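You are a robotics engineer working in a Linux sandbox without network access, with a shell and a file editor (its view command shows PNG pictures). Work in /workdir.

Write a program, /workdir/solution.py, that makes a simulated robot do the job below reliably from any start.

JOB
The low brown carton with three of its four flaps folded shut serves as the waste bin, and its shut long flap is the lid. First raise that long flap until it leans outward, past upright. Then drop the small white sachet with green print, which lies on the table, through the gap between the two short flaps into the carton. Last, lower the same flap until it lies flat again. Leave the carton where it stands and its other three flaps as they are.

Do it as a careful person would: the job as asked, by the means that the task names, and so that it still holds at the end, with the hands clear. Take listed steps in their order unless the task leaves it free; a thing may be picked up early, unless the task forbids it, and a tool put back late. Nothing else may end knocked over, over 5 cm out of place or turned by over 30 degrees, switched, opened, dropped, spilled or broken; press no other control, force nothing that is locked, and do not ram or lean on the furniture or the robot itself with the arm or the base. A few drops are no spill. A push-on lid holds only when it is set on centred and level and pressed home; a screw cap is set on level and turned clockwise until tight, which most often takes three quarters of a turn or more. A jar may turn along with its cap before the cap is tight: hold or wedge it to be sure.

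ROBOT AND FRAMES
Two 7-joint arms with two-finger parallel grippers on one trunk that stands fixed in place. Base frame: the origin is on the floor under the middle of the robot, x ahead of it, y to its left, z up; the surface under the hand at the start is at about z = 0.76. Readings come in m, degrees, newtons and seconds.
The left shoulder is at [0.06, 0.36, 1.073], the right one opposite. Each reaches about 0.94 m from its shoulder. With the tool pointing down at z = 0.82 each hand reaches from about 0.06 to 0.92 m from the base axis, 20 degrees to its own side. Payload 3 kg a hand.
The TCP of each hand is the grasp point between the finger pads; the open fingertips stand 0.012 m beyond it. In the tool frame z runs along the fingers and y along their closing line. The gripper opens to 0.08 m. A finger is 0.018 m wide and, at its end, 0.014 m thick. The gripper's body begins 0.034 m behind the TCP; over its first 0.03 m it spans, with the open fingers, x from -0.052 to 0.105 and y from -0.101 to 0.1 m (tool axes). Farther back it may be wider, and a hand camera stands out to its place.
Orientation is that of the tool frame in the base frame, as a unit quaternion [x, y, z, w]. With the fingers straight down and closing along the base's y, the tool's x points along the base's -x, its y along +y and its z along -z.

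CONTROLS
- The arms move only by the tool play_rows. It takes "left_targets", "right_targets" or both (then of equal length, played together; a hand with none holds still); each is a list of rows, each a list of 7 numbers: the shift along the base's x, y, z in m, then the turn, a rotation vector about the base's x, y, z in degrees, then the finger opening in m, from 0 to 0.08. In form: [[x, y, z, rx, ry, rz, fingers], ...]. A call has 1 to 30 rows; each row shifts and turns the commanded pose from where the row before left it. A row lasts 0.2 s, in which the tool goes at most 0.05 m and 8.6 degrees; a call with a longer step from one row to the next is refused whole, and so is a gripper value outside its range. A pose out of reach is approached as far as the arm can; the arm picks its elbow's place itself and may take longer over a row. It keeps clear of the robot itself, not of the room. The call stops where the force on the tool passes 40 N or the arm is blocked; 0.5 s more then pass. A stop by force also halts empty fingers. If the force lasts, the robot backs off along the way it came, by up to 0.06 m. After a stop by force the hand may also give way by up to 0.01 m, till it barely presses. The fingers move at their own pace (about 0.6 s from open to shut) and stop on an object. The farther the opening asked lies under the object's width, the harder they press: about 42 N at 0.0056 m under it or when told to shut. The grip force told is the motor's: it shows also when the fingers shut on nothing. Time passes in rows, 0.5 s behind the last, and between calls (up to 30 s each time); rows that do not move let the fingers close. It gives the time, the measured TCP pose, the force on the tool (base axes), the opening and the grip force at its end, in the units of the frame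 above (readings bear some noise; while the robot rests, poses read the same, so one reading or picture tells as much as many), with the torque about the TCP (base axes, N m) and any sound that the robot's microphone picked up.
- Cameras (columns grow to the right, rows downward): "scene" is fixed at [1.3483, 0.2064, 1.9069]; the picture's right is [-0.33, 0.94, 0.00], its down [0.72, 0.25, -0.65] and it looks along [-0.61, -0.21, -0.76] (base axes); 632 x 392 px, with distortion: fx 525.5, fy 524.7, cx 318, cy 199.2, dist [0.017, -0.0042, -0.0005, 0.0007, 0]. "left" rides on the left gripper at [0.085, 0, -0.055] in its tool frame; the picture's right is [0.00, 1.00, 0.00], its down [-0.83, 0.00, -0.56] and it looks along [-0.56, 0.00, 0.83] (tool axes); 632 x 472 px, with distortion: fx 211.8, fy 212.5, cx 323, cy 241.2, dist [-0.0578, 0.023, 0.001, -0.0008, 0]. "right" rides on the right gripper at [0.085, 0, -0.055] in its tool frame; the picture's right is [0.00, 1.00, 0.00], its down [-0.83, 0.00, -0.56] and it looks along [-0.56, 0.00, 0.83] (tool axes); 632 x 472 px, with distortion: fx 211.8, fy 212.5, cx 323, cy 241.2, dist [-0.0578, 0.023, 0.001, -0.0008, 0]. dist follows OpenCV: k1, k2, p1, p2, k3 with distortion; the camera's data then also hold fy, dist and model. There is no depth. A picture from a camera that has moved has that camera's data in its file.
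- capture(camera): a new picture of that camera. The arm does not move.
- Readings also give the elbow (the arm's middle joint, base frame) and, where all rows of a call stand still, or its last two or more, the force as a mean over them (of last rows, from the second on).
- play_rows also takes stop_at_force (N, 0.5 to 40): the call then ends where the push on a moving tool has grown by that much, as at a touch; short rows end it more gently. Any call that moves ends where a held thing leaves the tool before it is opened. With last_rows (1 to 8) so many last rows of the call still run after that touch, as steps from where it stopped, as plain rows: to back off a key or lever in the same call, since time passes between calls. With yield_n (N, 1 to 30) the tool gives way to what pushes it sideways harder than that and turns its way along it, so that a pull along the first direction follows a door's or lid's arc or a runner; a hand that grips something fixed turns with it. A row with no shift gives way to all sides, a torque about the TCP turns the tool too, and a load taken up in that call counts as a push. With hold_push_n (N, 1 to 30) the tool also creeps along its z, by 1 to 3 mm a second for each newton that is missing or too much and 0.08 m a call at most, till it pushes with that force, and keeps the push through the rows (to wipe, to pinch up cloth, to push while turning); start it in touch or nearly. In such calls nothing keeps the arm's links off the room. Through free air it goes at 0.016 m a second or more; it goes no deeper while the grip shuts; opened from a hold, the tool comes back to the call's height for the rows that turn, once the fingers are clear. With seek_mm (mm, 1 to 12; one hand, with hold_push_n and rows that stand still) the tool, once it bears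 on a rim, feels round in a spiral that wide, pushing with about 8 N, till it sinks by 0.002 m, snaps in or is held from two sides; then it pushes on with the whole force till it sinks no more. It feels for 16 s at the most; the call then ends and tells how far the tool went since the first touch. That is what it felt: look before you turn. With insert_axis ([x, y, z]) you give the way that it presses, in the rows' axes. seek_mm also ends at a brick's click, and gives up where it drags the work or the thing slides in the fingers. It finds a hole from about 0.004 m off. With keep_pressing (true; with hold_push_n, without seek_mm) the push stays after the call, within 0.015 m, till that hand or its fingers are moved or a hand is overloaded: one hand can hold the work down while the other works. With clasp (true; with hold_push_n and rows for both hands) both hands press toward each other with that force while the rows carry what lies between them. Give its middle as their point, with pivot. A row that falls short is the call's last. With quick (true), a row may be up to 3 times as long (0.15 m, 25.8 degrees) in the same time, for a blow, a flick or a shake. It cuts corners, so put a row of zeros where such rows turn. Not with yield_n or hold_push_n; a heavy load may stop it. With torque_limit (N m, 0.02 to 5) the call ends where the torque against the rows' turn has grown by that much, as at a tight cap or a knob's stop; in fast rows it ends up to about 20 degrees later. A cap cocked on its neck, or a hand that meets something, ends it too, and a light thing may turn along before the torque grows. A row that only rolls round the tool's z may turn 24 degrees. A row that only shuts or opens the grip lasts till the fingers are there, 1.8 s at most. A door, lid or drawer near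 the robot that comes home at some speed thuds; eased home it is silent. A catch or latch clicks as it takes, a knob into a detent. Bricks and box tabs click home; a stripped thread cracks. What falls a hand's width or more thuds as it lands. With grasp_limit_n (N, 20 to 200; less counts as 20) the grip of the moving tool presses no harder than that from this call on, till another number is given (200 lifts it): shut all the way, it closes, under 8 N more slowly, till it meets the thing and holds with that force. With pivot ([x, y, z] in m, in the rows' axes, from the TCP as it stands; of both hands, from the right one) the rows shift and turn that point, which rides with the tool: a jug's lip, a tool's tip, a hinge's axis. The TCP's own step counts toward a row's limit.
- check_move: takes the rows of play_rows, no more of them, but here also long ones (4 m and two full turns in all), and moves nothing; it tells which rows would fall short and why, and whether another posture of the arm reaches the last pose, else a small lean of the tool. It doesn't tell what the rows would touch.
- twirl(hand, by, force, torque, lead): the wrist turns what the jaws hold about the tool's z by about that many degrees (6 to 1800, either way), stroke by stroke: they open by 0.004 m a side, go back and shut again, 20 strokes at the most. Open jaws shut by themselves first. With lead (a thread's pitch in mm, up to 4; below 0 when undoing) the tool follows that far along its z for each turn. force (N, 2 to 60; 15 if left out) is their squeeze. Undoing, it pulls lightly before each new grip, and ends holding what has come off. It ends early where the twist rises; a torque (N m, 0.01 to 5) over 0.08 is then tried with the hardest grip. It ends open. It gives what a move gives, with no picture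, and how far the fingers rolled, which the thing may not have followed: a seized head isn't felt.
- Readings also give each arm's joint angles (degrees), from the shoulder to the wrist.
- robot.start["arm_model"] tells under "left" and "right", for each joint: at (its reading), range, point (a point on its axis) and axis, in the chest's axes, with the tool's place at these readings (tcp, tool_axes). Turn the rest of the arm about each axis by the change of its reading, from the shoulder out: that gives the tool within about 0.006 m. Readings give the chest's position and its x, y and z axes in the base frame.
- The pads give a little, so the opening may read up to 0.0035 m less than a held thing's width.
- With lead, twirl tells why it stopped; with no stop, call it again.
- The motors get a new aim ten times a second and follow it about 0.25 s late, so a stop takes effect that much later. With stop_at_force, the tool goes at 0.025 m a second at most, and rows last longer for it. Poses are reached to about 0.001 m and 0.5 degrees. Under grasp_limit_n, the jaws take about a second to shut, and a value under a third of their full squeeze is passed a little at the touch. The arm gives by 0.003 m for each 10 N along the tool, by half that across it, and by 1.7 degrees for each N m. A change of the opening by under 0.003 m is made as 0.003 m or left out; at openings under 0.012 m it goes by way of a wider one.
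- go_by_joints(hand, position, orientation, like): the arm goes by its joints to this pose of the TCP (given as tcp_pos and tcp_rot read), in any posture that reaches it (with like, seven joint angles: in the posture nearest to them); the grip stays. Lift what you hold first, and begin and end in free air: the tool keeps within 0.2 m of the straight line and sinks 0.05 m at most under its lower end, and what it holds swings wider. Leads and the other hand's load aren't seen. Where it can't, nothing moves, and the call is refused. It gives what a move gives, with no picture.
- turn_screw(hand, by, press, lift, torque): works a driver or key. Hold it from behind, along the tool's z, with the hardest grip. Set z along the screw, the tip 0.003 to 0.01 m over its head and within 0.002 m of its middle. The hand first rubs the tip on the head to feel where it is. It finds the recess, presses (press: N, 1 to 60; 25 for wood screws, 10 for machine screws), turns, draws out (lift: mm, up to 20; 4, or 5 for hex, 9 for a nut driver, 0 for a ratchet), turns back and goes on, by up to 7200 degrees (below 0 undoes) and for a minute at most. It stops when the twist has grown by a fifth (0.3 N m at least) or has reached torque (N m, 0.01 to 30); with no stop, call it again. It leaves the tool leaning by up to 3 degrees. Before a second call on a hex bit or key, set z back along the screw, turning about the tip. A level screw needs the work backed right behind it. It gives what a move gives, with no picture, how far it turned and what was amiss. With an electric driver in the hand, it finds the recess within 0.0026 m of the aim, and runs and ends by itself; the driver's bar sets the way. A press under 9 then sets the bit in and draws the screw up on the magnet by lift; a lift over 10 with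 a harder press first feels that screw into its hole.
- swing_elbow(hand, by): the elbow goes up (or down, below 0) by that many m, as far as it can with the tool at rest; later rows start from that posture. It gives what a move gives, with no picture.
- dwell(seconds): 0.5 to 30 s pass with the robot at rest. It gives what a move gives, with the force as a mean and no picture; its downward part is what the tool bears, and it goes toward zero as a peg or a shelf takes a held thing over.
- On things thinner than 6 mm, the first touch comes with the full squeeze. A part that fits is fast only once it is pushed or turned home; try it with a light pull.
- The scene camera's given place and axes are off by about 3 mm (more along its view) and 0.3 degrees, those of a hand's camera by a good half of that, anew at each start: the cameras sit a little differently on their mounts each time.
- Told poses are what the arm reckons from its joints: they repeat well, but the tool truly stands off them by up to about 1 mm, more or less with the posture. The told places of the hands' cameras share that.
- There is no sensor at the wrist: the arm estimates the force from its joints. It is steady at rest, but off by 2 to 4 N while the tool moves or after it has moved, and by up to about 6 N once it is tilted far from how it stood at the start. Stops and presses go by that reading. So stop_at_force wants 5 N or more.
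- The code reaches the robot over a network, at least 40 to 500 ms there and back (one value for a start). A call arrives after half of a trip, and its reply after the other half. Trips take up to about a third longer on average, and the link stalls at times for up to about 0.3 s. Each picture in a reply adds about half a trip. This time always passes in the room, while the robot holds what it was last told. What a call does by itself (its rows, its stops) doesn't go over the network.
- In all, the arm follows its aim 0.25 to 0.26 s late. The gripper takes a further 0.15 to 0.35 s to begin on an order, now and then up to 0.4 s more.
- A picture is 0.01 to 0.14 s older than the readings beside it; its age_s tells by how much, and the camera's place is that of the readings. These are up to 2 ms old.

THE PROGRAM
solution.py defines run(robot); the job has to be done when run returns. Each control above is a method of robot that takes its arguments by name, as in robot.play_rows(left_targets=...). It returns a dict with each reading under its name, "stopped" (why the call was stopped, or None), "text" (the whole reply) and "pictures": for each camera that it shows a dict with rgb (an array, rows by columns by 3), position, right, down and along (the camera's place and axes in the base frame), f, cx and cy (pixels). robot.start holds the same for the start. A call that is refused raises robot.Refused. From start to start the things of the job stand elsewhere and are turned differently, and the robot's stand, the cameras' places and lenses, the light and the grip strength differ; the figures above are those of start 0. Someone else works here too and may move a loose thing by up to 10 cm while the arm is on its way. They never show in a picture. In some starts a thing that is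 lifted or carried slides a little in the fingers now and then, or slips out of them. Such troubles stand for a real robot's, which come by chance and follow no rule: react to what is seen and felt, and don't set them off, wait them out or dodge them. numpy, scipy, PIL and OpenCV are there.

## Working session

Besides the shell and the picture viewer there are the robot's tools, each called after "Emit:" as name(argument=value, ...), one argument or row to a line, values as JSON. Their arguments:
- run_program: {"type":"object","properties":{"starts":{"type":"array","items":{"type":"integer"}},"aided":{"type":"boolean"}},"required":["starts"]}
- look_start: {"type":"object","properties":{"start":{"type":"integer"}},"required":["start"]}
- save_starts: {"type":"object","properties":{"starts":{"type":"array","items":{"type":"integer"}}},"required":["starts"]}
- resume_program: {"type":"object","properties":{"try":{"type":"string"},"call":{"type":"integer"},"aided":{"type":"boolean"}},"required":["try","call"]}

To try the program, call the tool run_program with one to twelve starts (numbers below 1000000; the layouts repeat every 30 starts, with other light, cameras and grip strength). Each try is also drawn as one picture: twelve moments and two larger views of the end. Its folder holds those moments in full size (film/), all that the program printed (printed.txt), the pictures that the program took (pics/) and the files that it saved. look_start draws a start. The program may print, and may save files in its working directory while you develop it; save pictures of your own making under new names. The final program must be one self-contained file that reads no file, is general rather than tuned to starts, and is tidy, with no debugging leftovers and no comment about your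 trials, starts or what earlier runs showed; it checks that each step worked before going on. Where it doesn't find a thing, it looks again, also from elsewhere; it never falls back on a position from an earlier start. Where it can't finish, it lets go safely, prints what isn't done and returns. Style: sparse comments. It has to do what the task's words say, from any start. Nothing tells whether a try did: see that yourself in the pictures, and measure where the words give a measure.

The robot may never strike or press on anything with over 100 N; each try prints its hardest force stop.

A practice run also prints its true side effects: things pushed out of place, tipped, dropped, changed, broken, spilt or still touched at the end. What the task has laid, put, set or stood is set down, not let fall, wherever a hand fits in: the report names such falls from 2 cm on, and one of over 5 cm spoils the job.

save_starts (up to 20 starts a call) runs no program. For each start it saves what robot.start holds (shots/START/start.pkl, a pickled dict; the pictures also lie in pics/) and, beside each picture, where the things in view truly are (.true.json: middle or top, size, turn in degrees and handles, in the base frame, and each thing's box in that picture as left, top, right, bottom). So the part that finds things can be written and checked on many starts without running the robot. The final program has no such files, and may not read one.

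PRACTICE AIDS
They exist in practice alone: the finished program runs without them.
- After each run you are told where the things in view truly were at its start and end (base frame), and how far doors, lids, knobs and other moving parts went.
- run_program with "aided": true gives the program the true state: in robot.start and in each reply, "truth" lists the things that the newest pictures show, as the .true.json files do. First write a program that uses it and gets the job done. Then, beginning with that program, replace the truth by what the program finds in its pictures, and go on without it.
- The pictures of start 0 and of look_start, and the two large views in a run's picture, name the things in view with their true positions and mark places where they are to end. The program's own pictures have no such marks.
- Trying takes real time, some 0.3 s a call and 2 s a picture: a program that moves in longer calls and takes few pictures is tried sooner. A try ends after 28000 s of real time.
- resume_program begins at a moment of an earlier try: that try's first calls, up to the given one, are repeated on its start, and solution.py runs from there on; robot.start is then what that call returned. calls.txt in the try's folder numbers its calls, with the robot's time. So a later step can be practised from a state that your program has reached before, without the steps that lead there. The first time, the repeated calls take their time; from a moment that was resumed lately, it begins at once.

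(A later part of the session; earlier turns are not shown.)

Emit:
run_program(
  starts=[9000,9001,9003,9005,9006,9013,9017,9018,9021,9025],
)

```text
start 9000: the program ran to its end; ended at 141 s after 75 calls; force stops 0; side effects: none; picture: runs/021_start9000/film.png
truly, at the start (base frame, m): small stock carton back flap middle [0.669, -0.065, 0.912], turned to -90.0 degrees (shut -90.0, open 60.0); fennel sachet middle [0.801, 0.142, 0.763]; small stock carton middle [0.6, -0.072, 0.833], turned -84.0 degrees; small stock carton front flap middle [0.405, -0.092, 0.946], turned to 60.0 degrees (shut -90.0, open 60.0); small stock carton left flap middle [0.588, 0.046, 0.907], turned to -90.0 degrees (shut -90.0, open 60.0); small stock carton right flap middle [0.612, -0.19, 0.907], turned to -90.0 degrees (shut -90.0, open 60.0)
truly, at the end (base frame, m): small stock carton back flap middle [0.669, -0.065, 0.912], turned to -90.0 degrees (shut -90.0, open 60.0); small stock carton middle [0.6, -0.072, 0.833], turned -84.0 degrees; small stock carton front flap middle [0.405, -0.092, 0.946], turned to 60.0 degrees (shut -90.0, open 60.0); small stock carton right flap middle [0.612, -0.19, 0.907], turned to -90.0 degrees (shut -90.0, open 60.0)
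truly, parts that move: small stock carton back flap turns from -90 (shut) to 60 (open) degrees: -90 at the start, -90 to 36.5 on the way, -90 at the end; small stock carton front flap turns from -90 (shut) to 60 (open) degrees: 60 at the start, 60 to 60 on the way, 60 at the end; small stock carton left flap turns from -90 (shut) to 60 (open) degrees: -90 at the start, -90 to -90 on the way, -90 at the end; small stock carton right flap turns from -90 (shut) to 60 (open) degrees: -90 at the start, -90 to -90 on the way, -90 at the end
The sachet was let go in the gap, but could not be seen inside the carton.

start 9001: the program ran to its end; ended at 104 s after 50 calls; force stops 0; side effects: none; picture: runs/021_start9001/film.png
truly, at the start (base frame, m): small stock carton back flap middle [0.684, -0.14, 0.912], turned to -90.0 degrees (shut -90.0, open 60.0); fennel sachet middle [0.801, 0.092, 0.763]; small stock carton middle [0.615, -0.138, 0.833], turned -92.0 degrees; small stock carton right flap middle [0.611, -0.256, 0.907], turned to -90.0 degrees (shut -90.0, open 60.0); small stock carton front flap middle [0.419, -0.132, 0.946], turned to 60.0 degrees (shut -90.0, open 60.0); small stock carton left flap middle [0.619, -0.02, 0.907], turned to -90.0 degrees (shut -90.0, open 60.0)
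truly, at the end (base frame, m): small stock carton back flap middle [0.684, -0.14, 0.912], turned to -90.0 degrees (shut -90.0, open 60.0); small stock carton middle [0.615, -0.138, 0.833], turned -92.0 degrees; small stock carton front flap middle [0.419, -0.132, 0.946], turned to 60.0 degrees (shut -90.0, open 60.0); small stock carton right flap middle [0.611, -0.256, 0.907], turned to -90.0 degrees (shut -90.0, open 60.0)
truly, parts that move: small stock carton back flap turns from -90 (shut) to 60 (open) degrees: -90 at the start, -90 to 35.2 on the way, -90 at the end; small stock carton right flap turns from -90 (shut) to 60 (open) degrees: -90 at the start, -90 to -90 on the way, -90 at the end; small stock carton front flap turns from -90 (shut) to 60 (open) degrees: 60 at the start, 60 to 60 on the way, 60 at the end; small stock carton left flap turns from -90 (shut) to 60 (open) degrees: -90 at the start, -90 to -90 on the way, -90 at the end

start 9003: the program ran to its end; ended at 98 s after 50 calls; force stops 0; side effects: none; picture: runs/021_start9003/film.png
truly, at the start (base frame, m): small stock carton back flap middle [0.687, -0.131, 0.912], turned to -90.0 degrees (shut -90.0, open 60.0); fennel sachet middle [0.751, 0.092, 0.763]; small stock carton middle [0.618, -0.131, 0.833], turned -90.0 degrees; small stock carton right flap middle [0.618, -0.249, 0.907], turned to -90.0 degrees (shut -90.0, open 60.0); small stock carton front flap middle [0.422, -0.131, 0.946], turned to 60.0 degrees (shut -90.0, open 60.0); small stock carton left flap middle [0.618, -0.013, 0.907], turned to -90.0 degrees (shut -90.0, open 60.0)
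truly, at the end (base frame, m): small stock carton back flap middle [0.687, -0.131, 0.912], turned to -90.0 degrees (shut -90.0, open 60.0); small stock carton middle [0.618, -0.131, 0.833], turned -90.0 degrees; small stock carton front flap middle [0.422, -0.131, 0.946], turned to 60.0 degrees (shut -90.0, open 60.0); small stock carton right flap middle [0.618, -0.249, 0.907], turned to -90.0 degrees (shut -90.0, open 60.0)
truly, parts that move: small stock carton back flap turns from -90 (shut) to 60 (open) degrees: -90 at the start, -90 to 35.8 on the way, -90 at the end; small stock carton right flap turns from -90 (shut) to 60 (open) degrees: -90 at the start, -90 to -90 on the way, -90 at the end; small stock carton front flap turns from -90 (shut) to 60 (open) degrees: 60 at the start, 60 to 60 on the way, 60 at the end; small stock carton left flap turns from -90 (shut) to 60 (open) degrees: -90 at the start, -90 to -90 on the way, -90 at the end

start 9005: the program ran to its end; ended at 125 s after 53 calls; force stops 0; side effects: none; picture: runs/021_start9005/film.png
truly, at the start (base frame, m): small stock carton back flap middle [0.621, -0.062, 0.912], turned to -90.0 degrees (shut -90.0, open 60.0); fennel sachet middle [0.801, 0.142, 0.763]; small stock carton middle [0.552, -0.069, 0.833], turned -84.0 degrees; small stock carton left flap middle [0.54, 0.049, 0.907], turned to -90.0 degrees (shut -90.0, open 60.0); small stock carton right flap middle [0.564, -0.187, 0.907], turned to -90.0 degrees (shut -90.0, open 60.0); small stock carton front flap middle [0.357, -0.089, 0.946], turned to 60.0 degrees (shut -90.0, open 60.0); thin parcel tape roll middle [0.55, 0.25, 0.778], turned -90.0 degrees; narrow foam corner middle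 [0.814, -0.457, 0.822], turned 146.0 degrees
truly, at the end (base frame, m): small stock carton back flap middle [0.621, -0.062, 0.912], turned to -90.0 degrees (shut -90.0, open 60.0); small stock carton middle [0.552, -0.069, 0.833], turned -84.0 degrees; small stock carton right flap middle [0.564, -0.187, 0.907], turned to -90.0 degrees (shut -90.0, open 60.0); small stock carton front flap middle [0.357, -0.089, 0.946], turned to 60.0 degrees (shut -90.0, open 60.0)
truly, parts that move: small stock carton back flap turns from -90 (shut) to 60 (open) degrees: -90 at the start, -90 to 37.2 on the way, -90 at the end; small stock carton left flap turns from -90 (shut) to 60 (open) degrees: -90 at the start, -90 to -90 on the way, -90 at the end; small stock carton right flap turns from -90 (shut) to 60 (open) degrees: -90 at the start, -90 to -90 on the way, -90 at the end; small stock carton front flap turns from -90 (shut) to 60 (open) degrees: 60 at the start, 60 to 60 on the way, 60 at the end

start 9006: the program ran to its end; ended at 98 s after 51 calls; force stops 0; side effects: none; picture: runs/021_start9006/film.png
truly, at the start (base frame, m): small stock carton back flap middle [0.657, -0.013, 0.912], turned to -90.0 degrees (shut -90.0, open 60.0); fennel sachet middle [0.801, 0.142, 0.763]; small stock carton middle [0.588, -0.009, 0.833], turned -94.0 degrees; small stock carton left flap middle [0.596, 0.109, 0.907], turned to -90.0 degrees (shut -90.0, open 60.0); small stock carton right flap middle [0.58, -0.127, 0.907], turned to -90.0 degrees (shut -90.0, open 60.0); small kraft card middle [0.754, 0.479, 0.852], turned -90.0 degrees; medium kraft card middle [0.773, 0.494, 0.85], turned -81.0 degrees; medium kraft card middle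 [0.774, 0.496, 0.849], turned -79.0 degrees; medium kraft card middle [0.775, 0.498, 0.848], turned -85.0 degrees; medium kraft card middle [0.77, 0.499, 0.846], turned -79.0 degrees; thin parcel tape roll middle [0.55, 0.25, 0.778], turned -90.0 degrees; medium kraft card middle [0.772, 0.494, 0.842], turned -82.0 degrees; medium kraft card middle [0.773, 0.497, 0.839], turned -80.0 degrees; medium kraft card middle [0.771, 0.498, 0.835], turned -82.0 degrees; small stock carton front flap middle [0.393, 0.004, 0.946], turned to 60.0 degrees (shut -90.0, open 60.0)
truly, at the end (base frame, m): small stock carton back flap middle [0.657, -0.013, 0.912], turned to -90.0 degrees (shut -90.0, open 60.0); small stock carton middle [0.588, -0.009, 0.833], turned -94.0 degrees
truly, parts that move: small stock carton back flap turns from -90 (shut) to 60 (open) degrees: -90 at the start, -90 to 34.6 on the way, -90 at the end; small stock carton left flap turns from -90 (shut) to 60 (open) degrees: -90 at the start, -90 to -90 on the way, -90 at the end; small stock carton right flap turns from -90 (shut) to 60 (open) degrees: -90 at the start, -90 to -90 on the way, -90 at the end; small stock carton front flap turns from -90 (shut) to 60 (open) degrees: 60 at the start, 60 to 60 on the way, 60 at the end

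start 9013: the program ran to its end; ended at 119 s after 51 calls; force stops 0; side effects: none; picture: runs/021_start9013/film.png
truly, at the start (base frame, m): small stock carton back flap middle [0.516, -0.095, 0.912], turned to -90.0 degrees (shut -90.0, open 60.0); fennel sachet middle [0.701, 0.142, 0.763]; small stock carton middle [0.447, -0.102, 0.833], turned -84.0 degrees; small stock carton left flap middle [0.435, 0.016, 0.907], turned to -90.0 degrees (shut -90.0, open 60.0); small stock carton right flap middle [0.459, -0.22, 0.907], turned to -90.0 degrees (shut -90.0, open 60.0); thin parcel tape roll middle [0.45, 0.25, 0.778], turned -90.0 degrees
truly, at the end (base frame, m): small stock carton back flap middle [0.516, -0.095, 0.912], turned to -90.0 degrees (shut -90.0, open 60.0); small stock carton middle [0.447, -0.102, 0.833], turned -84.0 degrees; small stock carton right flap middle [0.459, -0.22, 0.907], turned to -90.0 degrees (shut -90.0, open 60.0); small stock carton front flap middle [0.252, -0.122, 0.946], turned to 60.0 degrees (shut -90.0, open 60.0); small kraft card middle [0.654, 0.478, 0.852], turned -90.0 degrees
truly, parts that move: small stock carton back flap turns from -90 (shut) to 60 (open) degrees: -90 at the start, -90 to 37.2 on the way, -90 at the end; small stock carton left flap turns from -90 (shut) to 60 (open) degrees: -90 at the start, -90 to -90 on the way, -90 at the end; small stock carton right flap turns from -90 (shut) to 60 (open) degrees: -90 at the start, -90 to -90 on the way, -90 at the end; small stock carton front flap turns from -90 (shut) to 60 (open) degrees: 60 at the start, 60 to 60 on the way, 60 at the end

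start 9017: the program ran to its end; ended at 100 s after 48 calls; force stops 0; side effects: none; picture: runs/021_start9017/film.png
truly, at the start (base frame, m): small stock carton back flap middle [0.651, 0.275, 0.912], turned to -90.0 degrees (shut -90.0, open 60.0); fennel sachet middle [0.501, 0.702, 0.763]; small stock carton middle [0.6, 0.229, 0.833], turned -48.0 degrees; small stock carton front flap middle [0.453, 0.099, 0.946], turned to 60.0 degrees (shut -90.0, open 60.0); small stock carton right flap middle [0.678, 0.141, 0.907], turned to -90.0 degrees (shut -90.0, open 60.0); small stock carton left flap middle [0.521, 0.318, 0.907], turned to -90.0 degrees (shut -90.0, open 60.0); thin parcel tape roll middle [0.247, 0.601, 0.778], turned -45.0 degrees
truly, at the end (base frame, m): small stock carton back flap middle [0.651, 0.275, 0.912], turned to -90.0 degrees (shut -90.0, open 60.0); small stock carton middle [0.6, 0.229, 0.833], turned -48.0 degrees; small stock carton left flap middle [0.521, 0.318, 0.907], turned to -90.0 degrees (shut -90.0, open 60.0); small stock carton front flap middle [0.453, 0.099, 0.946], turned to 60.0 degrees (shut -90.0, open 60.0)
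truly, parts that move: small stock carton back flap turns from -90 (shut) to 60 (open) degrees: -90 at the start, -90 to 36.1 on the way, -90 at the end; small stock carton front flap turns from -90 (shut) to 60 (open) degrees: 60 at the start, 60 to 60 on the way, 60 at the end; small stock carton right flap turns from -90 (shut) to 60 (open) degrees: -90 at the start, -90 to -90 on the way, -90 at the end; small stock carton left flap turns from -90 (shut) to 60 (open) degrees: -90 at the start, -90 to -90 on the way, -90 at the end

start 9018: the program ran to its end; ended at 100 s after 51 calls; force stops 0; side effects: none; picture: runs/021_start9018/film.png
truly, at the start (base frame, m): small stock carton back flap middle [0.679, -0.013, 0.912], turned to -90.0 degrees (shut -90.0, open 60.0); fennel sachet middle [0.801, 0.142, 0.763]; small stock carton middle [0.61, -0.009, 0.833], turned -93.0 degrees; small stock carton right flap middle [0.604, -0.127, 0.907], turned to -90.0 degrees (shut -90.0, open 60.0); small stock carton left flap middle [0.616, 0.109, 0.907], turned to -90.0 degrees (shut -90.0, open 60.0); small stock carton front flap middle [0.414, 0.0, 0.946], turned to 60.0 degrees (shut -90.0, open 60.0); narrow foam corner middle [0.814, -0.457, 0.822], turned 146.0 degrees
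truly, at the end (base frame, m): small stock carton back flap middle [0.679, -0.012, 0.912], turned to -90.0 degrees (shut -90.0, open 60.0); small stock carton middle [0.61, -0.009, 0.833], turned -93.0 degrees
truly, parts that move: small stock carton back flap turns from -90 (shut) to 60 (open) degrees: -90 at the start, -90 to 36.3 on the way, -90 at the end; small stock carton right flap turns from -90 (shut) to 60 (open) degrees: -90 at the start, -90 to -90 on the way, -90 at the end; small stock carton left flap turns from -90 (shut) to 60 (open) degrees: -90 at the start, -90 to -90 on the way, -90 at the end; small stock carton front flap turns from -90 (shut) to 60 (open) degrees: 60 at the start, 60 to 60 on the way, 60 at the end

start 9021: the program ran to its end; ended at 97 s after 50 calls; force stops 0; side effects: none; picture: runs/021_start9021/film.png
truly, at the start (base frame, m): small stock carton back flap middle [0.525, -0.088, 0.912], turned to -90.0 degrees (shut -90.0, open 60.0); fennel sachet middle [0.601, 0.142, 0.763]; small stock carton middle [0.456, -0.085, 0.833], turned -93.0 degrees; small stock carton right flap middle [0.451, -0.203, 0.907], turned to -90.0 degrees (shut -90.0, open 60.0); small stock carton left flap middle [0.461, 0.033, 0.907], turned to -90.0 degrees (shut -90.0, open 60.0); small stock carton front flap middle [0.26, -0.076, 0.946], turned to 60.0 degrees (shut -90.0, open 60.0); small kraft card middle [0.554, 0.479, 0.852], turned -90.0 degrees; thin parcel tape roll middle [0.35, 0.25, 0.778], turned -90.0 degrees
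truly, at the end (base frame, m): small stock carton back flap middle [0.525, -0.088, 0.912], turned to -90.0 degrees (shut -90.0, open 60.0); small stock carton middle [0.456, -0.085, 0.833], turned -93.0 degrees; small stock carton right flap middle [0.451, -0.203, 0.907], turned to -90.0 degrees (shut -90.0, open 60.0); small kraft card middle [0.554, 0.479, 0.852], turned -90.0 degrees; medium kraft card middle [0.573, 0.494, 0.85], turned -81.0 degrees; medium kraft card middle [0.574, 0.496, 0.849], turned -79.0 degrees; medium kraft card middle [0.569, 0.496, 0.847], turned -82.0 degrees; medium kraft card middle [0.575, 0.498, 0.848], turned -85.0 degrees; medium kraft card middle [0.57, 0.499, 0.846], turned -79.0 degrees; medium kraft card middle [0.572, 0.5, 0.844], turned -83.0 degrees; foam corner middle [0.562, -0.653, 0.877], turned 162.0 degrees; medium card bundle middle [0.594, 0.516, 0.826], turned -83.0 degrees; narrow foam corner middle [0.614, -0.456, 0.822], turned 146.0 degrees
truly, parts that move: small stock carton back flap turns from -90 (shut) to 60 (open) degrees: -90 at the start, -90 to 37.2 on the way, -90 at the end; small stock carton right flap turns from -90 (shut) to 60 (open) degrees: -90 at the start, -90 to -90 on the way, -90 at the end; small stock carton left flap turns from -90 (shut) to 60 (open) degrees: -90 at the start, -90 to -90 on the way, -90 at the end; small stock carton front flap turns from -90 (shut) to 60 (open) degrees: 60 at the start, 60 to 60 on the way, 60 at the end

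start 9025: the program ran to its end; ended at 117 s after 50 calls; force stops 0; side effects: none; picture: runs/021_start9025/film.png
truly, at the start (base frame, m): small stock carton back flap middle [0.737, -0.15, 0.912], turned to -90.0 degrees (shut -90.0, open 60.0); fennel sachet middle [0.801, 0.092, 0.763]; small stock carton middle [0.668, -0.146, 0.833], turned -93.0 degrees; small stock carton front flap middle [0.472, -0.136, 0.946], turned to 60.0 degrees (shut -90.0, open 60.0); small stock carton left flap middle [0.674, -0.028, 0.907], turned to -90.0 degrees (shut -90.0, open 60.0); small stock carton right flap middle [0.662, -0.264, 0.907], turned to -90.0 degrees (shut -90.0, open 60.0); thin parcel tape roll middle [0.55, 0.2, 0.778], turned -90.0 degrees
truly, at the end (base frame, m): small stock carton back flap middle [0.737, -0.15, 0.912], turned to -90.0 degrees (shut -90.0, open 60.0); small stock carton middle [0.668, -0.146, 0.833], turned -93.0 degrees; small stock carton front flap middle [0.472, -0.136, 0.946], turned to 60.0 degrees (shut -90.0, open 60.0); small stock carton right flap middle [0.662, -0.264, 0.907], turned to -90.0 degrees (shut -90.0, open 60.0)
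truly, parts that move: small stock carton back flap turns from -90 (shut) to 60 (open) degrees: -90 at the start, -90 to 35.7 on the way, -90 at the end; small stock carton front flap turns from -90 (shut) to 60 (open) degrees: 60 at the start, 60 to 60 on the way, 60 at the end; small stock carton left flap turns from -90 (shut) to 60 (open) degrees: -90 at the start, -90 to -90 on the way, -90 at the end; small stock carton right flap turns from -90 (shut) to 60 (open) degrees: -90 at the start, -90 to -90 on the way, -90 at the end
```

```bash
cd /workdir; md5sum solution.py dev/final_v1.py; ls runs | tail -15; cat dev/check.py; ls runs/021_start9000 runs/021_start9000/pics; cat runs/021_start9000/printed.txt
```

```text
fc81504556679c77b9bfee90f7dfe378  solution.py
fc81504556679c77b9bfee90f7dfe378  dev/final_v1.py
016_start114
016_start92
016_start97
016_start99
020_start209
021_start9000
021_start9001
021_start9003
021_start9005
021_start9006
021_start9013
021_start9017
021_start9018
021_start9021
021_start9025
"""Sheet of the last look into the carton and the last scene picture of each try."""
from ev import *
import glob,re
ims=[];lab=[]
for d in sorted(glob.glob(f'/workdir/runs/{sys.argv[1]}_start*')):
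    i=int(d.split('start')[1]); x,y,_=true_carton(truth(i%30))
    P=[(f,json.load(open(f[:-4]+'.json'))) for f in sorted(glob.glob(d+'/pics/*.png'))]
    f=[f for f,p in P if np.linalg.norm(np.array(p['position'])-[x,y,1.05])<0.056][-1]
    ims.append(np.clip(cv2.imread(f)[50:290,200:450]*1.5,0,255).astype(np.uint8)); lab.append(i)
    t=open(d+'/printed.txt').read().strip()
    if t: print(i,t)
mont(ims,5,'/workdir/v/a.png',1.0,lab)
runs/021_start9000:
calls.txt
film
film.png
pics
printed.txt
solution.py

runs/021_start9000/pics:
000_left.json
000_left.png
000_right.json
000_right.png
000_scene.json
000_scene.png
004_scene.json
004_scene.png
005_right.json
005_right.png
006_left.json
006_left.png
009_left.json
009_left.png
010_scene.json
010_scene.png
012_left.json
012_left.png
013_scene.json
013_scene.png
015_left.json
015_left.png
026_right.json
026_right.png
027_scene.json
027_scene.png
035_scene.json
035_scene.png
036_right.json
036_right.png
037_left.json
037_left.png
039_left.json
039_left.png
040_scene.json
040_scene.png
050_right.json
050_right.png
052_right.json
052_right.png
054_right.json
054_right.png
057_scene.json
057_scene.png
058_right.json
058_right.png
059_left.json
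059_left.png
062_left.json
062_left.png
064_left.json
064_left.png
067_left.json
067_left.png
069_left.json
069_left.png
073_right.json
073_right.png
076_right.json
076_right.png
078_right.json
078_right.png
081_right.json
081_right.png
083_right.json
083_right.png
084_scene.json
084_scene.png
092_scene.json
092_scene.png
093_right.json
093_right.png
094_left.json
094_left.png
The sachet was let go in the gap, but could not be seen inside the carton.
```

```bash
cd /workdir; cat solution.py | head -520
```

```text
"""Raise the carton's lid flap, drop the sachet through the gap, lower the flap again."""
from dataclasses import dataclass, replace

import cv2
import numpy as np
from scipy.optimize import minimize
from scipy.spatial.transform import Rotation

TABLE = 0.76

# Carton frame: u runs toward the lid's hinge, v along it, z is the height above the floor.
HALF_U, HALF_V, HALF_GAP, HALF_FLAP = 0.139, 0.189, 0.05, 0.187
HINGE_U, HINGE_Z, FLAP, CARD = 0.137, 0.912, 0.137, 0.004
SHORT_TOP, LID_TOP = 0.909, 0.914
SHUT, LEANING, RAISED, LOOSE_FLAP = -90.0, 15.0, 35.0, 60.0  # degrees outward from upright

SACHET_SIZE, SACHET_THICK = (0.06, 0.047), 0.005


class Trouble(Exception):
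    """A step did not go as planned."""


def about_z(degrees):
    c, s = np.cos(np.radians(degrees)), np.sin(np.radians(degrees))
    return np.array([[c, -s, 0], [s, c, 0], [0, 0, 1]])


def unit(v):
    return v / np.maximum(np.linalg.norm(v, axis=-1, keepdims=True), 1e-9)


def wrap(degrees, middle=0.0):
    return (degrees - middle + 180) % 360 - 180 + middle


def lattice(*axes):
    return np.stack(np.meshgrid(*axes, indexing="ij"), -1).reshape(-1, len(axes))


def on_flap(angle, r, v=0.0, out=0.0, side=1):
    """Point of a long flap, r from its hinge and `out` off its middle plane to the outside."""
    c, s = np.cos(np.radians(angle)), np.sin(np.radians(angle))
    parts = side * (HINGE_U + r * s + out * c), v, HINGE_Z + r * c - out * s
    return np.stack(np.broadcast_arrays(*parts), -1)


@dataclass(frozen=True)
class Carton:
    x: float
    y: float
    yaw: float
    lid: float = SHUT

    def world(self, points):
        return np.asarray(points, float) @ about_z(self.yaw).T + [self.x, self.y, 0]

    def local(self, points):
        return (np.asarray(points, float) - [self.x, self.y, 0]) @ about_z(self.yaw)

    def covers(self, points, margin=0.0):
        return (np.abs(self.local(points)[..., :2]) < [HALF_U + margin, HALF_V + margin]).all(-1)

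    def shows_through_gap(self, points, eye):
        p, eye = self.local(points), self.local(eye)
        u, v, _ = np.moveaxis(p + (eye - p) * (SHORT_TOP - p[..., 2:]) / (eye[2] - p[..., 2:]), -1, 0)
        return (np.abs(v) < HALF_GAP) & (u > -HINGE_U) & (u < (HINGE_U if self.lid > -45 else 0))

    def boxes(self):
        """Body and long flaps as (middle, axes, half sizes) in the carton's frame."""
        found = [(np.array([0, 0, (TABLE + SHORT_TOP) / 2]), np.eye(3),
                  np.array([HALF_U, HALF_V, (SHORT_TOP - TABLE) / 2]))]
        for angle, side in ((self.lid, 1), (LOOSE_FLAP, -1)):
            along = on_flap(angle, 1.0, side=side) - on_flap(angle, 0.0, side=side)
            axes = np.array([along, [0, 1, 0], np.cross(along, [0, 1, 0])])
            found.append((on_flap(angle, FLAP / 2, side=side), axes,
                          np.array([FLAP / 2, HALF_V, CARD / 2])))
        return found

    def distance(self, points):
        p, nearest = self.local(points), np.inf
        for middle, axes, half in self.boxes():
            d = np.abs((p - middle) @ axes.T) - half
            d = np.linalg.norm(np.maximum(d, 0), axis=-1) + np.minimum(d.max(-1), 0)
            nearest = np.minimum(nearest, d)
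        return nearest

    def hides(self, points, eye):
        p, eye = self.local(points), self.local(eye)
        start = p + 0.008 * unit(eye - p)
        hidden = np.zeros(p.shape[:-1], bool)
        for middle, axes, half in self.boxes():
            a, ray = (start - middle) @ axes.T, (eye - start) @ axes.T + 1e-12
            t0, t1 = (-half + 0.001 - a) / ray, (half - 0.001 - a) / ray
            near, far = np.minimum(t0, t1).max(-1), np.maximum(t0, t1).min(-1)
            hidden |= (near < far) & (far > 0) & (near < 1)
        return hidden


def hues(log):
    """Red against blue, and green against both, of a logarithmic picture."""
    red, green, blue = np.moveaxis(log, -1, 0)
    return red - blue, green - (red + blue) / 2


def colour_cast(picture):
    """Hues of the grey things in a picture."""
    warmth, tint = hues(np.log(cv2.GaussianBlur(np.asarray(picture["rgb"], np.float32), (0, 0), 1.2) + 10))
    grey = warmth < np.percentile(warmth, 24)
    return np.median(warmth[grey]), np.median(tint[grey])


class View:
    """A picture with its camera; `blind` lists point sets whose outlines hide the room."""

    def __init__(self, picture, cast, blind=()):
        self.picture = picture
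        self.eye = np.asarray(picture["position"], float)
        self.axes = np.array([picture[k] for k in ("right", "down", "along")], float)
        self.log = np.log(cv2.GaussianBlur(np.asarray(picture["rgb"], np.float32), (0, 0), 0.7) + 10)
        warmth, tint = hues(self.log)
        self.warmth, self.tint = cv2.GaussianBlur(warmth, (0, 0), 1.0) - cast[0], tint - cast[1]
        self.brown = np.clip((self.warmth - 0.2) / 0.15, 0, 1)
        self.free = np.zeros_like(self.warmth)
        self.free[2:-2, 2:-2] = 1
        for points in blind:
            pixels, ahead = self.project(points, limit=12)
            if ahead.sum() > 2:
                cv2.fillConvexPoly(self.free, cv2.convexHull(pixels[ahead].astype(np.int32)), 0)
        self.slopes = {}

    def project(self, points, limit=4):
        p = self.picture
        x, y, z = np.moveaxis((np.asarray(points) - self.eye) @ self.axes.T, -1, 0)
        x, y = x / np.maximum(z, 1e-4), y / np.maximum(z, 1e-4)
        ahead = (z > 0.005) & (x * x + y * y < limit)
        x, y = np.where(ahead, x, 0), np.where(ahead, y, 0)
        k1, k2, p1, p2, k3 = p.get("dist", np.zeros(5))
        r = np.minimum(x * x + y * y, 4)
        radial = 1 + r * (k1 + r * (k2 + r * k3))
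        col = p["cx"] + p["f"] * (x * radial + 2 * p1 * x * y + p2 * (r + 2 * x * x))
        row = p["cy"] + p.get("fy", p["f"]) * (y * radial + p1 * (r + 2 * y * y) + 2 * p2 * x * y)
        return np.where(ahead[..., None], np.stack([col, row], -1), -9).astype(np.float32), ahead

    def read(self, image, pixels):
        grid = pixels if pixels.ndim == 3 else pixels[None]
        values = cv2.remap(image, grid, None, cv2.INTER_LINEAR)
        return values if pixels.ndim == 3 else values[0]

    def sees(self, points):
        return self.read(self.free, self.project(points)[0]) > 0.99

    def edge_strength(self, points, tangents, blur):
        """Colour contrast, 0 to 1, across short pieces of line."""
        if blur not in self.slopes:
            soft = cv2.GaussianBlur(self.log, (0, 0), blur)
            gain = np.hypot(blur, 1.0) * 2.5 / 8
            self.slopes[blur] = [cv2.Sobel(soft, -1, *d, scale=gain) for d in ((1, 0), (0, 1))]
        pixels = self.project(points)[0]
        way = unit(self.project(points + 0.001 * tangents)[0] - pixels)
        gx, gy = (self.read(g, pixels) for g in self.slopes[blur])
        across = np.linalg.norm(gx * way[:, 1:] - gy * way[:, :1], axis=1)
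        along = np.linalg.norm(gx * way[:, :1] + gy * way[:, 1:], axis=1)
        step = np.maximum(across - 1.5 * along, 0)
        return step / (step + 0.3)


def plane_grid(middle, half, cell, z):
    """Level square of points; rows follow y and columns x."""
    ticks = np.arange(-round(half / cell), round(half / cell) + 1) * cell
    x, y = np.meshgrid(middle[0] + ticks, middle[1] + ticks)
    return np.stack([x, y, np.full_like(x, z)], -1)


def box_mean(image, cell, yaw, u0, u1, v0, v1):
    """For each cell, the image's mean over a rectangle given relative to it and turned by yaw."""
    half = np.hypot(max(abs(u0), abs(u1)), max(abs(v0), abs(v1))) + cell
    u, v, _ = np.moveaxis(plane_grid((0, 0), half, cell, 0) @ about_z(yaw), -1, 0)
    inside = np.minimum(np.minimum(u - u0, u1 - u), np.minimum(v - v0, v1 - v))
    kernel = np.clip(inside / cell + 0.5, 0, 1).astype(np.float32)
    return cv2.filter2D(image.astype(np.float32), -1, kernel / kernel.sum(), borderType=cv2.BORDER_REPLICATE)


def peaks(score, apart, count):
    score, found = score.copy(), []
    for _ in range(count):
        row, col = np.unravel_index(np.argmax(score), score.shape)
        found.append((row, col))
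        score[max(row - apart, 0):row + apart + 1, max(col - apart, 0):col + apart + 1] = -np.inf
    return found


def sample_lines(lines, spacing=0.008):
    points, tangents = [], []
    for a, b in np.asarray(lines, float):
        count = max(int(np.linalg.norm(b - a) / spacing), 4)
        points.append(np.linspace(a, b, count + 2)[1:-1])
        tangents.append(np.tile(unit(b - a), (count, 1)))
    return np.concatenate(points), np.concatenate(tangents)


def flap_lines(angle, side):
    corners = on_flap(angle, np.array([0, FLAP, FLAP, 0]), np.array([-1, -1, 1, 1]) * HALF_FLAP, side=side)
    return list(zip(corners[:-1], corners[1:]))


def gap_lines(lid):
    end = HINGE_U - FLAP if lid < -45 else HINGE_U
    lines = [((-HINGE_U, v, SHORT_TOP), (end, v, SHORT_TOP)) for v in (-HALF_GAP, HALF_GAP)]
    if lid < -80:
        lines.append((on_flap(lid, FLAP, -HALF_GAP), on_flap(lid, FLAP, HALF_GAP)))
    return lines


def carton_lines(lid):
    lines = flap_lines(LOOSE_FLAP, -1) + flap_lines(lid, 1) + 3 * gap_lines(lid)
    for s in (-1, 1):
        lines.append(((-HALF_U, s * HALF_V, SHORT_TOP), (HALF_U, s * HALF_V, SHORT_TOP)))
        lines.append(((-HALF_U, s * HALF_V, TABLE), (HALF_U, s * HALF_V, TABLE)))
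        lines.append(((s * HALF_U, -HALF_V, TABLE), (s * HALF_U, HALF_V, TABLE)))
        lines.append(((s * HINGE_U, -HALF_V, HINGE_Z), (s * HINGE_U, HALF_V, HINGE_Z)))
        lines += [((s * HALF_U, v, TABLE), (s * HALF_U, v, SHORT_TOP)) for v in (-HALF_V, HALF_V)]
    return lines


def edge_fit(views, carton, lines):
    """Function that tells how well the lines visible at `carton` match edges at a nearby pose."""
    points, tangents = sample_lines(lines)
    world = carton.world(points)
    shown = []
    for view in views:
        seen = view.sees(world) & ~carton.hides(world, view.eye)
        if seen.any():
            shown.append((view, seen, (0.3 + np.linalg.norm(world[seen] - view.eye, axis=1)) ** -2))
    total = sum(weight.sum() for _, _, weight in shown) + 2

    def score(pose, blur):
        p, t = pose.world(points), tangents @ about_z(pose.yaw).T
        return sum(weight @ view.edge_strength(p[seen], t[seen], blur) for view, seen, weight in shown) / total
    return score


def refine_carton(views, carton, blurs=(4.0, 2.0, 0.7)):
    for blur in blurs:
        score = edge_fit(views, carton, carton_lines(carton.lid))

        def shifted(d, base=carton):
            return replace(base, x=base.x + d[0], y=base.y + d[1], yaw=base.yaw + 300 * d[2])
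        simplex = np.vstack([np.zeros(3), np.eye(3)]) * 0.0025 * blur
        best = minimize(lambda d: -score(shifted(d), blur), np.zeros(3), method="Nelder-Mead",
                        options={"initial_simplex": simplex, "xatol": 2e-4, "fatol": 1e-3})
        carton = shifted(best.x)
    return carton, -best.fun


def carton_guesses(views, lid, count=6):
    """Places where a brown top with a darker gap and a brown open flap beside it would fit."""
    cell = 0.01

    def layer(z):
        grid = plane_grid((0.55, 0.0), 0.9, cell, z)
        brown = light = seen = 0
        for view in views:
            pixels = view.project(grid)[0]
            free = view.read(view.free, pixels)
            seen = seen + free
            brown = brown + free * view.read(view.brown, pixels)
            light = light + free * (view.read(view.log[..., 0], pixels) - np.median(view.log[..., 0]))
        return grid, (brown + 0.05) / (seen + 0.1), light / (seen + 0.1)

    grid, brown, light = layer(HINGE_Z)
    flap_u, _, flap_z = on_flap(LOOSE_FLAP, 0.7 * FLAP, side=-1)
    flap = layer(flap_z)[1]
    end = HALF_U if lid < -45 else 0.04
    yaws, scores = np.arange(-180, 180, 6), []
    for yaw in yaws:
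        def mean(image, *box):
            return box_mean(image, cell, yaw, *box)
        top = mean(brown, -HALF_U, HALF_U, -HALF_V, HALF_V)
        wing = mean(flap, flap_u - 0.03, flap_u + 0.03, -HALF_V, HALF_V)
        around = (mean(brown, -HALF_U, HALF_U, HALF_V, HALF_V + 0.04)
                  + mean(brown, -HALF_U, HALF_U, -HALF_V - 0.04, -HALF_V)
                  + mean(brown, HALF_U, HALF_U + 0.04, -HALF_V, HALF_V)
                  + mean(flap, flap_u - 0.09, flap_u - 0.05, -HALF_V, HALF_V)) / 4
        beside = np.minimum(mean(light, -HINGE_U, end, HALF_GAP, 0.12), mean(light, -HINGE_U, end, -0.12, -HALF_GAP))
        dark = beside - mean(light, -HINGE_U, 0, -HALF_GAP, HALF_GAP)
        scores.append(2 * top + wing - around + top * np.clip(dark, -0.3, 1.0))
    scores = np.array(scores)
    return [(Carton(*grid[row, col, :2], yaws[scores[:, row, col].argmax()], lid), scores[:, row, col].max())
            for row, col in peaks(scores.max(0), 2, count)]


def lid_angle(views, carton):
    """The angle believed, unless the lid's outline and brown face match the pictures clearly better at another."""
    angles, scores = np.arange(SHUT, LOOSE_FLAP + 1, 1.5), []
    r, v = lattice(np.linspace(0.04, FLAP - 0.015, 4), np.linspace(-0.17, 0.17, 9)).T
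    for angle in angles:
        trial = replace(carton, lid=angle)
        face = trial.world(on_flap(angle, r, v))
        brown = [view.read(view.brown, view.project(face)[0])[view.sees(face)] for view in views]
        brown = np.concatenate([[1.0], *brown]).mean()
        scores.append(edge_fit(views, trial, flap_lines(angle, 1))(trial, 2.0) + 0.3 * brown)
    believed = np.array(scores)[np.abs(angles - carton.lid) < 7].max()
    return angles[np.argmax(scores)] if max(scores) > believed + 0.08 else carton.lid


def find_carton(views, lid):
    """The best matching carton, or None."""
    guesses = carton_guesses(views, lid)
    fits = []
    for guess, colour in guesses:
        if colour > guesses[0][1] - 0.6:
            carton, edges = refine_carton(views, guess)
            fits.append((edges + 0.3 * colour, colour, edges, carton))
    _, colour, edges, carton = max(fits, key=lambda fit: fit[0])
    return carton if colour > 2.0 and edges > 0.38 else None


def track_carton(views, carton):
    """The carton's pose corrected by close pictures, or None if it no longer matches them."""
    moved, edges = refine_carton(views, carton, blurs=(3.0, 1.5, 0.7))
    if edges < 0.36 or np.hypot(moved.x - carton.x, moved.y - carton.y) > 0.015:
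        return None
    return moved


@dataclass(frozen=True)
class Sachet:
    at: np.ndarray  # under its middle, on what it lies on
    yaw: float  # of its long side
    size: np.ndarray
    score: float
    inside: bool


def pale_patches(pale, shown, cell):
    """(mask, core, ring round it, contrast) of isolated pale patches as large as the sachet, flat or folded."""
    def disc(width):
        return cv2.getStructuringElement(cv2.MORPH_ELLIPSE, (2 * round(width / cell / 2) + 1,) * 2)

    pale = cv2.morphologyEx(np.where(shown, pale, pale[shown].min()), cv2.MORPH_CLOSE, disc(0.008))
    rise = cv2.morphologyEx(np.where(shown, pale, np.median(pale[shown])), cv2.MORPH_TOPHAT, disc(0.065)) * shown
    for level in (0.2, 0.32, 0.5, 0.75, 1.0, 1.3):
        patches = cv2.morphologyEx((rise > level).astype(np.uint8), cv2.MORPH_OPEN, disc(0.006))
        _, labels, stats, _ = cv2.connectedComponentsWithStats(patches)
        for label, (_, _, width, height, area) in enumerate(stats):
            if label and 3e-4 < area * cell ** 2 < 4.5e-3 and max(width, height) * cell < 0.1:
                mask = (labels == label).astype(np.uint8)
                core = cv2.erode(mask, disc(0.008)) > 0
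                ring = cv2.dilate(mask, disc(0.022)) > cv2.dilate(mask, disc(0.006))
                if core.sum() > 3 and shown[ring].mean() > 0.5:
                    contrast = np.median(pale[mask > 0]) - np.percentile(pale[ring & shown], 80)
                    yield mask > 0, core, ring & shown, contrast * shown[ring].mean()


def spot_sachets(view, carton, middle, half, cell):
    """What looks like the sachet on the table, on top of the carton or inside it."""
    found = []
    for floor, inside in ((TABLE, False), (SHORT_TOP, False), (TABLE, True)):
        grid = plane_grid(middle, half, cell, floor + SACHET_THICK)
        if inside:
            shown = carton.covers(grid) & carton.shows_through_gap(grid, view.eye)
        else:
            shown = ~carton.hides(grid, view.eye) & (carton.covers(grid) == (floor > TABLE))
            shown &= (floor == TABLE) | ~carton.shows_through_gap(grid, view.eye)
        shown &= view.sees(grid)
        if not shown.any():
            continue
        pixels = view.project(grid)[0]
        pale, warmth, tint, brown = (view.read(image, pixels)
                                     for image in (view.log[..., 2], view.warmth, view.tint, view.brown))
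        for mask, core, ring, contrast in pale_patches(pale, shown, cell):
            centre, size, yaw = cv2.minAreaRect(grid[mask][:, :2].astype(np.float32))
            size, yaw = np.sort(size)[::-1] + cell, yaw + 90 * (size[1] > size[0])
            if not (0.028 < size[0] < 0.085 and size[1] < 0.065 and mask.sum() * cell ** 2 > size.prod() / 2):
                continue
            warm = np.median(warmth[core])
            green = tint[core].mean() - 0.2 * max(warm, 0)
            printed = np.ptp(np.percentile(tint[core], [15, 85]))
            score = contrast + 10 * min(green, 0.04) + 5 * min(printed, 0.04)
            if floor == TABLE and not inside:
                score -= 0.5 * brown[ring].mean()  # white tape on card looks much alike
            if contrast > 0.2 and (warm < 0.36 if inside else warm < 0.16 and green > 0.015 and printed > 0.011):
                found.append(Sachet(np.array([*centre, floor]), yaw, size, score, inside))
    return found


class Clutter:
    """Where the table round the sachet is not bare."""

    def __init__(self, views, carton, middle, half=0.45, cell=0.005):
        grid = plane_grid(middle, half, cell, TABLE)
        near = np.linalg.norm(grid[..., :2] - middle[:2], axis=-1)
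        seen = bare = np.zeros(near.shape, bool)
        for view in views:
            pixels = view.project(grid)[0]
            shown = view.sees(grid) & ~carton.hides(grid, view.eye)
            light, warmth = view.read(view.log[..., 1], pixels), view.read(view.warmth, pixels)
            table = shown & (warmth < 0.2) & (near < 0.25)
            if table.sum() > 200:
                light, warmth = light - np.median(light[table]), warmth - np.median(warmth[table])
                seen, bare = seen | shown, bare | (shown & (np.abs(warmth) < 0.07) & (np.abs(light + 0.15) < 0.4))
        taken = (seen & ~bare & (near > 0.05)).astype(np.uint8)
        taken = cv2.morphologyEx(taken, cv2.MORPH_OPEN, np.ones((3, 3), np.uint8))
        self.room = cv2.distanceTransform(1 - taken, cv2.DIST_L2, 5) * cell
        self.corner, self.cell = grid[0, 0, :2], cell

    def distance(self, points):
        index = np.clip(np.round((points[..., :2] - self.corner) / self.cell).astype(int), 0, len(self.room) - 1)
        return self.room[index[..., 1], index[..., 0]]


# A pose is [x, y, z, lean about x, lean about y, yaw]: the downward tool is yawed, then leant.
DOWN = np.diag([-1.0, 1.0, -1.0])
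OPEN, TIP, CAMERA = 0.08, 0.012, (0.085, 0, -0.055)
HOVER = 0.008  # fingertips over the ground before they feel for it
LID_DEPTH = 0.025  # how far a finger reaches past the lid's edge
FOLD_LIMIT, EASY_STRETCH, STRETCH_LIMIT = 0.235, 0.705, 0.714  # shoulder to wrist
REST_JOINTS = [0, -36, 0, 130, 0, 85, -96]
HAND_BOXES = [((-0.024, 0.024), (-0.103, 0.103), (-0.126, -0.034)),
              ((-0.052, -0.024), (-0.018, 0.018), (-0.079, -0.043)),
              ((-0.035, 0.035), (-0.095, 0.095), (-0.155, -0.108)),
              ((0.03, 0.08), (-0.005, 0.005), (-0.095, -0.065)),
              ((0.075, 0.112), (-0.015, 0.015), (-0.082, -0.046))]


def box_points(box, spacing=0.013):
    points = lattice(*(np.linspace(lo, hi, int(np.ceil((hi - lo) / spacing)) + 1) for lo, hi in box))
    return points[(np.isclose(points, np.min(box, 1)) | np.isclose(points, np.max(box, 1))).any(1)]


HAND_POINTS = np.vstack([box_points(box) for box in HAND_BOXES]
                        + [[0.045, 0, -0.105] @ about_z(a) for a in range(0, 360, 15)])


def finger_points(opening, side):
    sections = ((TIP, 0, 0.014), (-0.005, 0, 0.016), (-0.02, 0.006, 0.024), (-0.034, 0.006, 0.027))
    return np.vstack([lattice([-0.01, 0.01], side * (opening / 2 + np.array([inner, outer])), [z])
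                      for z, inner, outer in sections])


def tool_axes(poses):
    poses = np.asarray(poses, float)
    lean = Rotation.from_rotvec(poses[..., [3, 4, 5]] * [1, 1, 0], degrees=True)
    turn = Rotation.from_rotvec(poses[..., [3, 4, 5]] * [0, 0, 1], degrees=True)
    return (lean * turn).as_matrix() @ DOWN


def make_pose(at, yaw, tilt=0.0, toward=0.0, point=(0, 0, 0)):
    """Pose that puts a point of the tool at `at`, the fingers pointing `tilt` degrees toward a heading."""
    pose = np.array([*at, *(about_z(toward) @ [0, -tilt, 0])[:2], yaw], float)
    pose[:3] -= tool_axes(pose) @ point
    return pose


def shifted(pose, by):
    return pose + np.array([*by, 0, 0, 0])


def backed(pose, distance):
    return shifted(pose, -distance * tool_axes(pose)[:, 2])


def in_base(poses, points):
    poses = np.asarray(poses, float)
    return poses[..., None, :3] + points @ np.swapaxes(tool_axes(poses), -1, -2)


def densify(poses, step, turn=8.0):
    path = [poses[0]]
    for a, b in zip(poses[:-1], poses[1:]):
        angle = np.linalg.norm(b[3:5] - a[3:5]) + abs(b[5] - a[5])
        count = max(int(np.ceil(max(np.linalg.norm(b[:3] - a[:3]) / step, angle / turn))), 1)
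        path.extend(np.linspace(a, b, count + 1)[1:])


class Arm:
    def __init__(self, robot, name):
        self.robot, self.name, self.side = robot, name, 1 if name == "left" else -1
        model = robot.start["arm_model"][name]
        joints = np.array(model["point"])
        self.shoulder = joints[0] + robot.start["chest position"]
        self.upper, self.fore = np.linalg.norm(joints[3] - joints[0]), np.linalg.norm(joints[4] - joints[3])
        hand = (np.array(model["tcp"]) - joints[4]) @ np.transpose(model["tool_axes"])
        self.offset, self.length = np.hypot(hand[0], hand[1]), hand[2]
        self.roll_range = model["range"][6]
        self.rest = make_pose([0.42, self.side * 0.42, 1.22], -self.side * 90)
        self.aim = OPEN
        self.note(robot.start)

    def note(self, reply):
        axes = Rotation.from_quat(reply[f"{self.name}_tcp_rot"])
        z = axes.as_matrix()[:, 2]
        lean = unit(np.array([z[1], -z[0], 0])) * np.arctan2(np.hypot(z[0], z[1]), -z[2])
        level = (Rotation.from_rotvec(-lean) * axes).as_matrix() @ DOWN
        yaw = np.degrees(np.arctan2(level[1, 0], level[0, 0]))
        self.pose = self.unwound(np.array([*reply[f"{self.name}_tcp_pos"], *np.degrees(lean[:2]), yaw]))
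        self.opening, self.joints = reply[f"{self.name}_opening"], reply[f"{self.name}_joint angles"]

    def heading(self, poses):
        return np.degrees(np.arctan2(poses[..., 1] - self.shoulder[1], poses[..., 0] - self.shoulder[0]))

    def unwound(self, poses):
        """The same poses with their yaw in the range of the last joint."""
        poses = np.array(poses, float)
        poses[..., 5] = wrap(poses[..., 5], self.heading(poses) + self.side * np.mean(self.roll_range))
        return poses

    def posture(self, poses):
        """Elbow, wrist and the wrist's way to the tool axis, with the elbow up."""
        z = tool_axes(poses)[..., 2]
        back = poses[:, :3] - self.length * z
        aim = back - self.shoulder
        for _ in range(4):
            out = unit(aim - z * np.sum(aim * z, -1, keepdims=True))
            wrist = back - self.offset * out
            line = unit(wrist - self.shoulder)
            span = np.minimum(np.linalg.norm(wrist - self.shoulder, axis=-1, keepdims=True), self.upper + self.fore)
            along = (span ** 2 + self.upper ** 2 - self.fore ** 2) / (2 * span)
```

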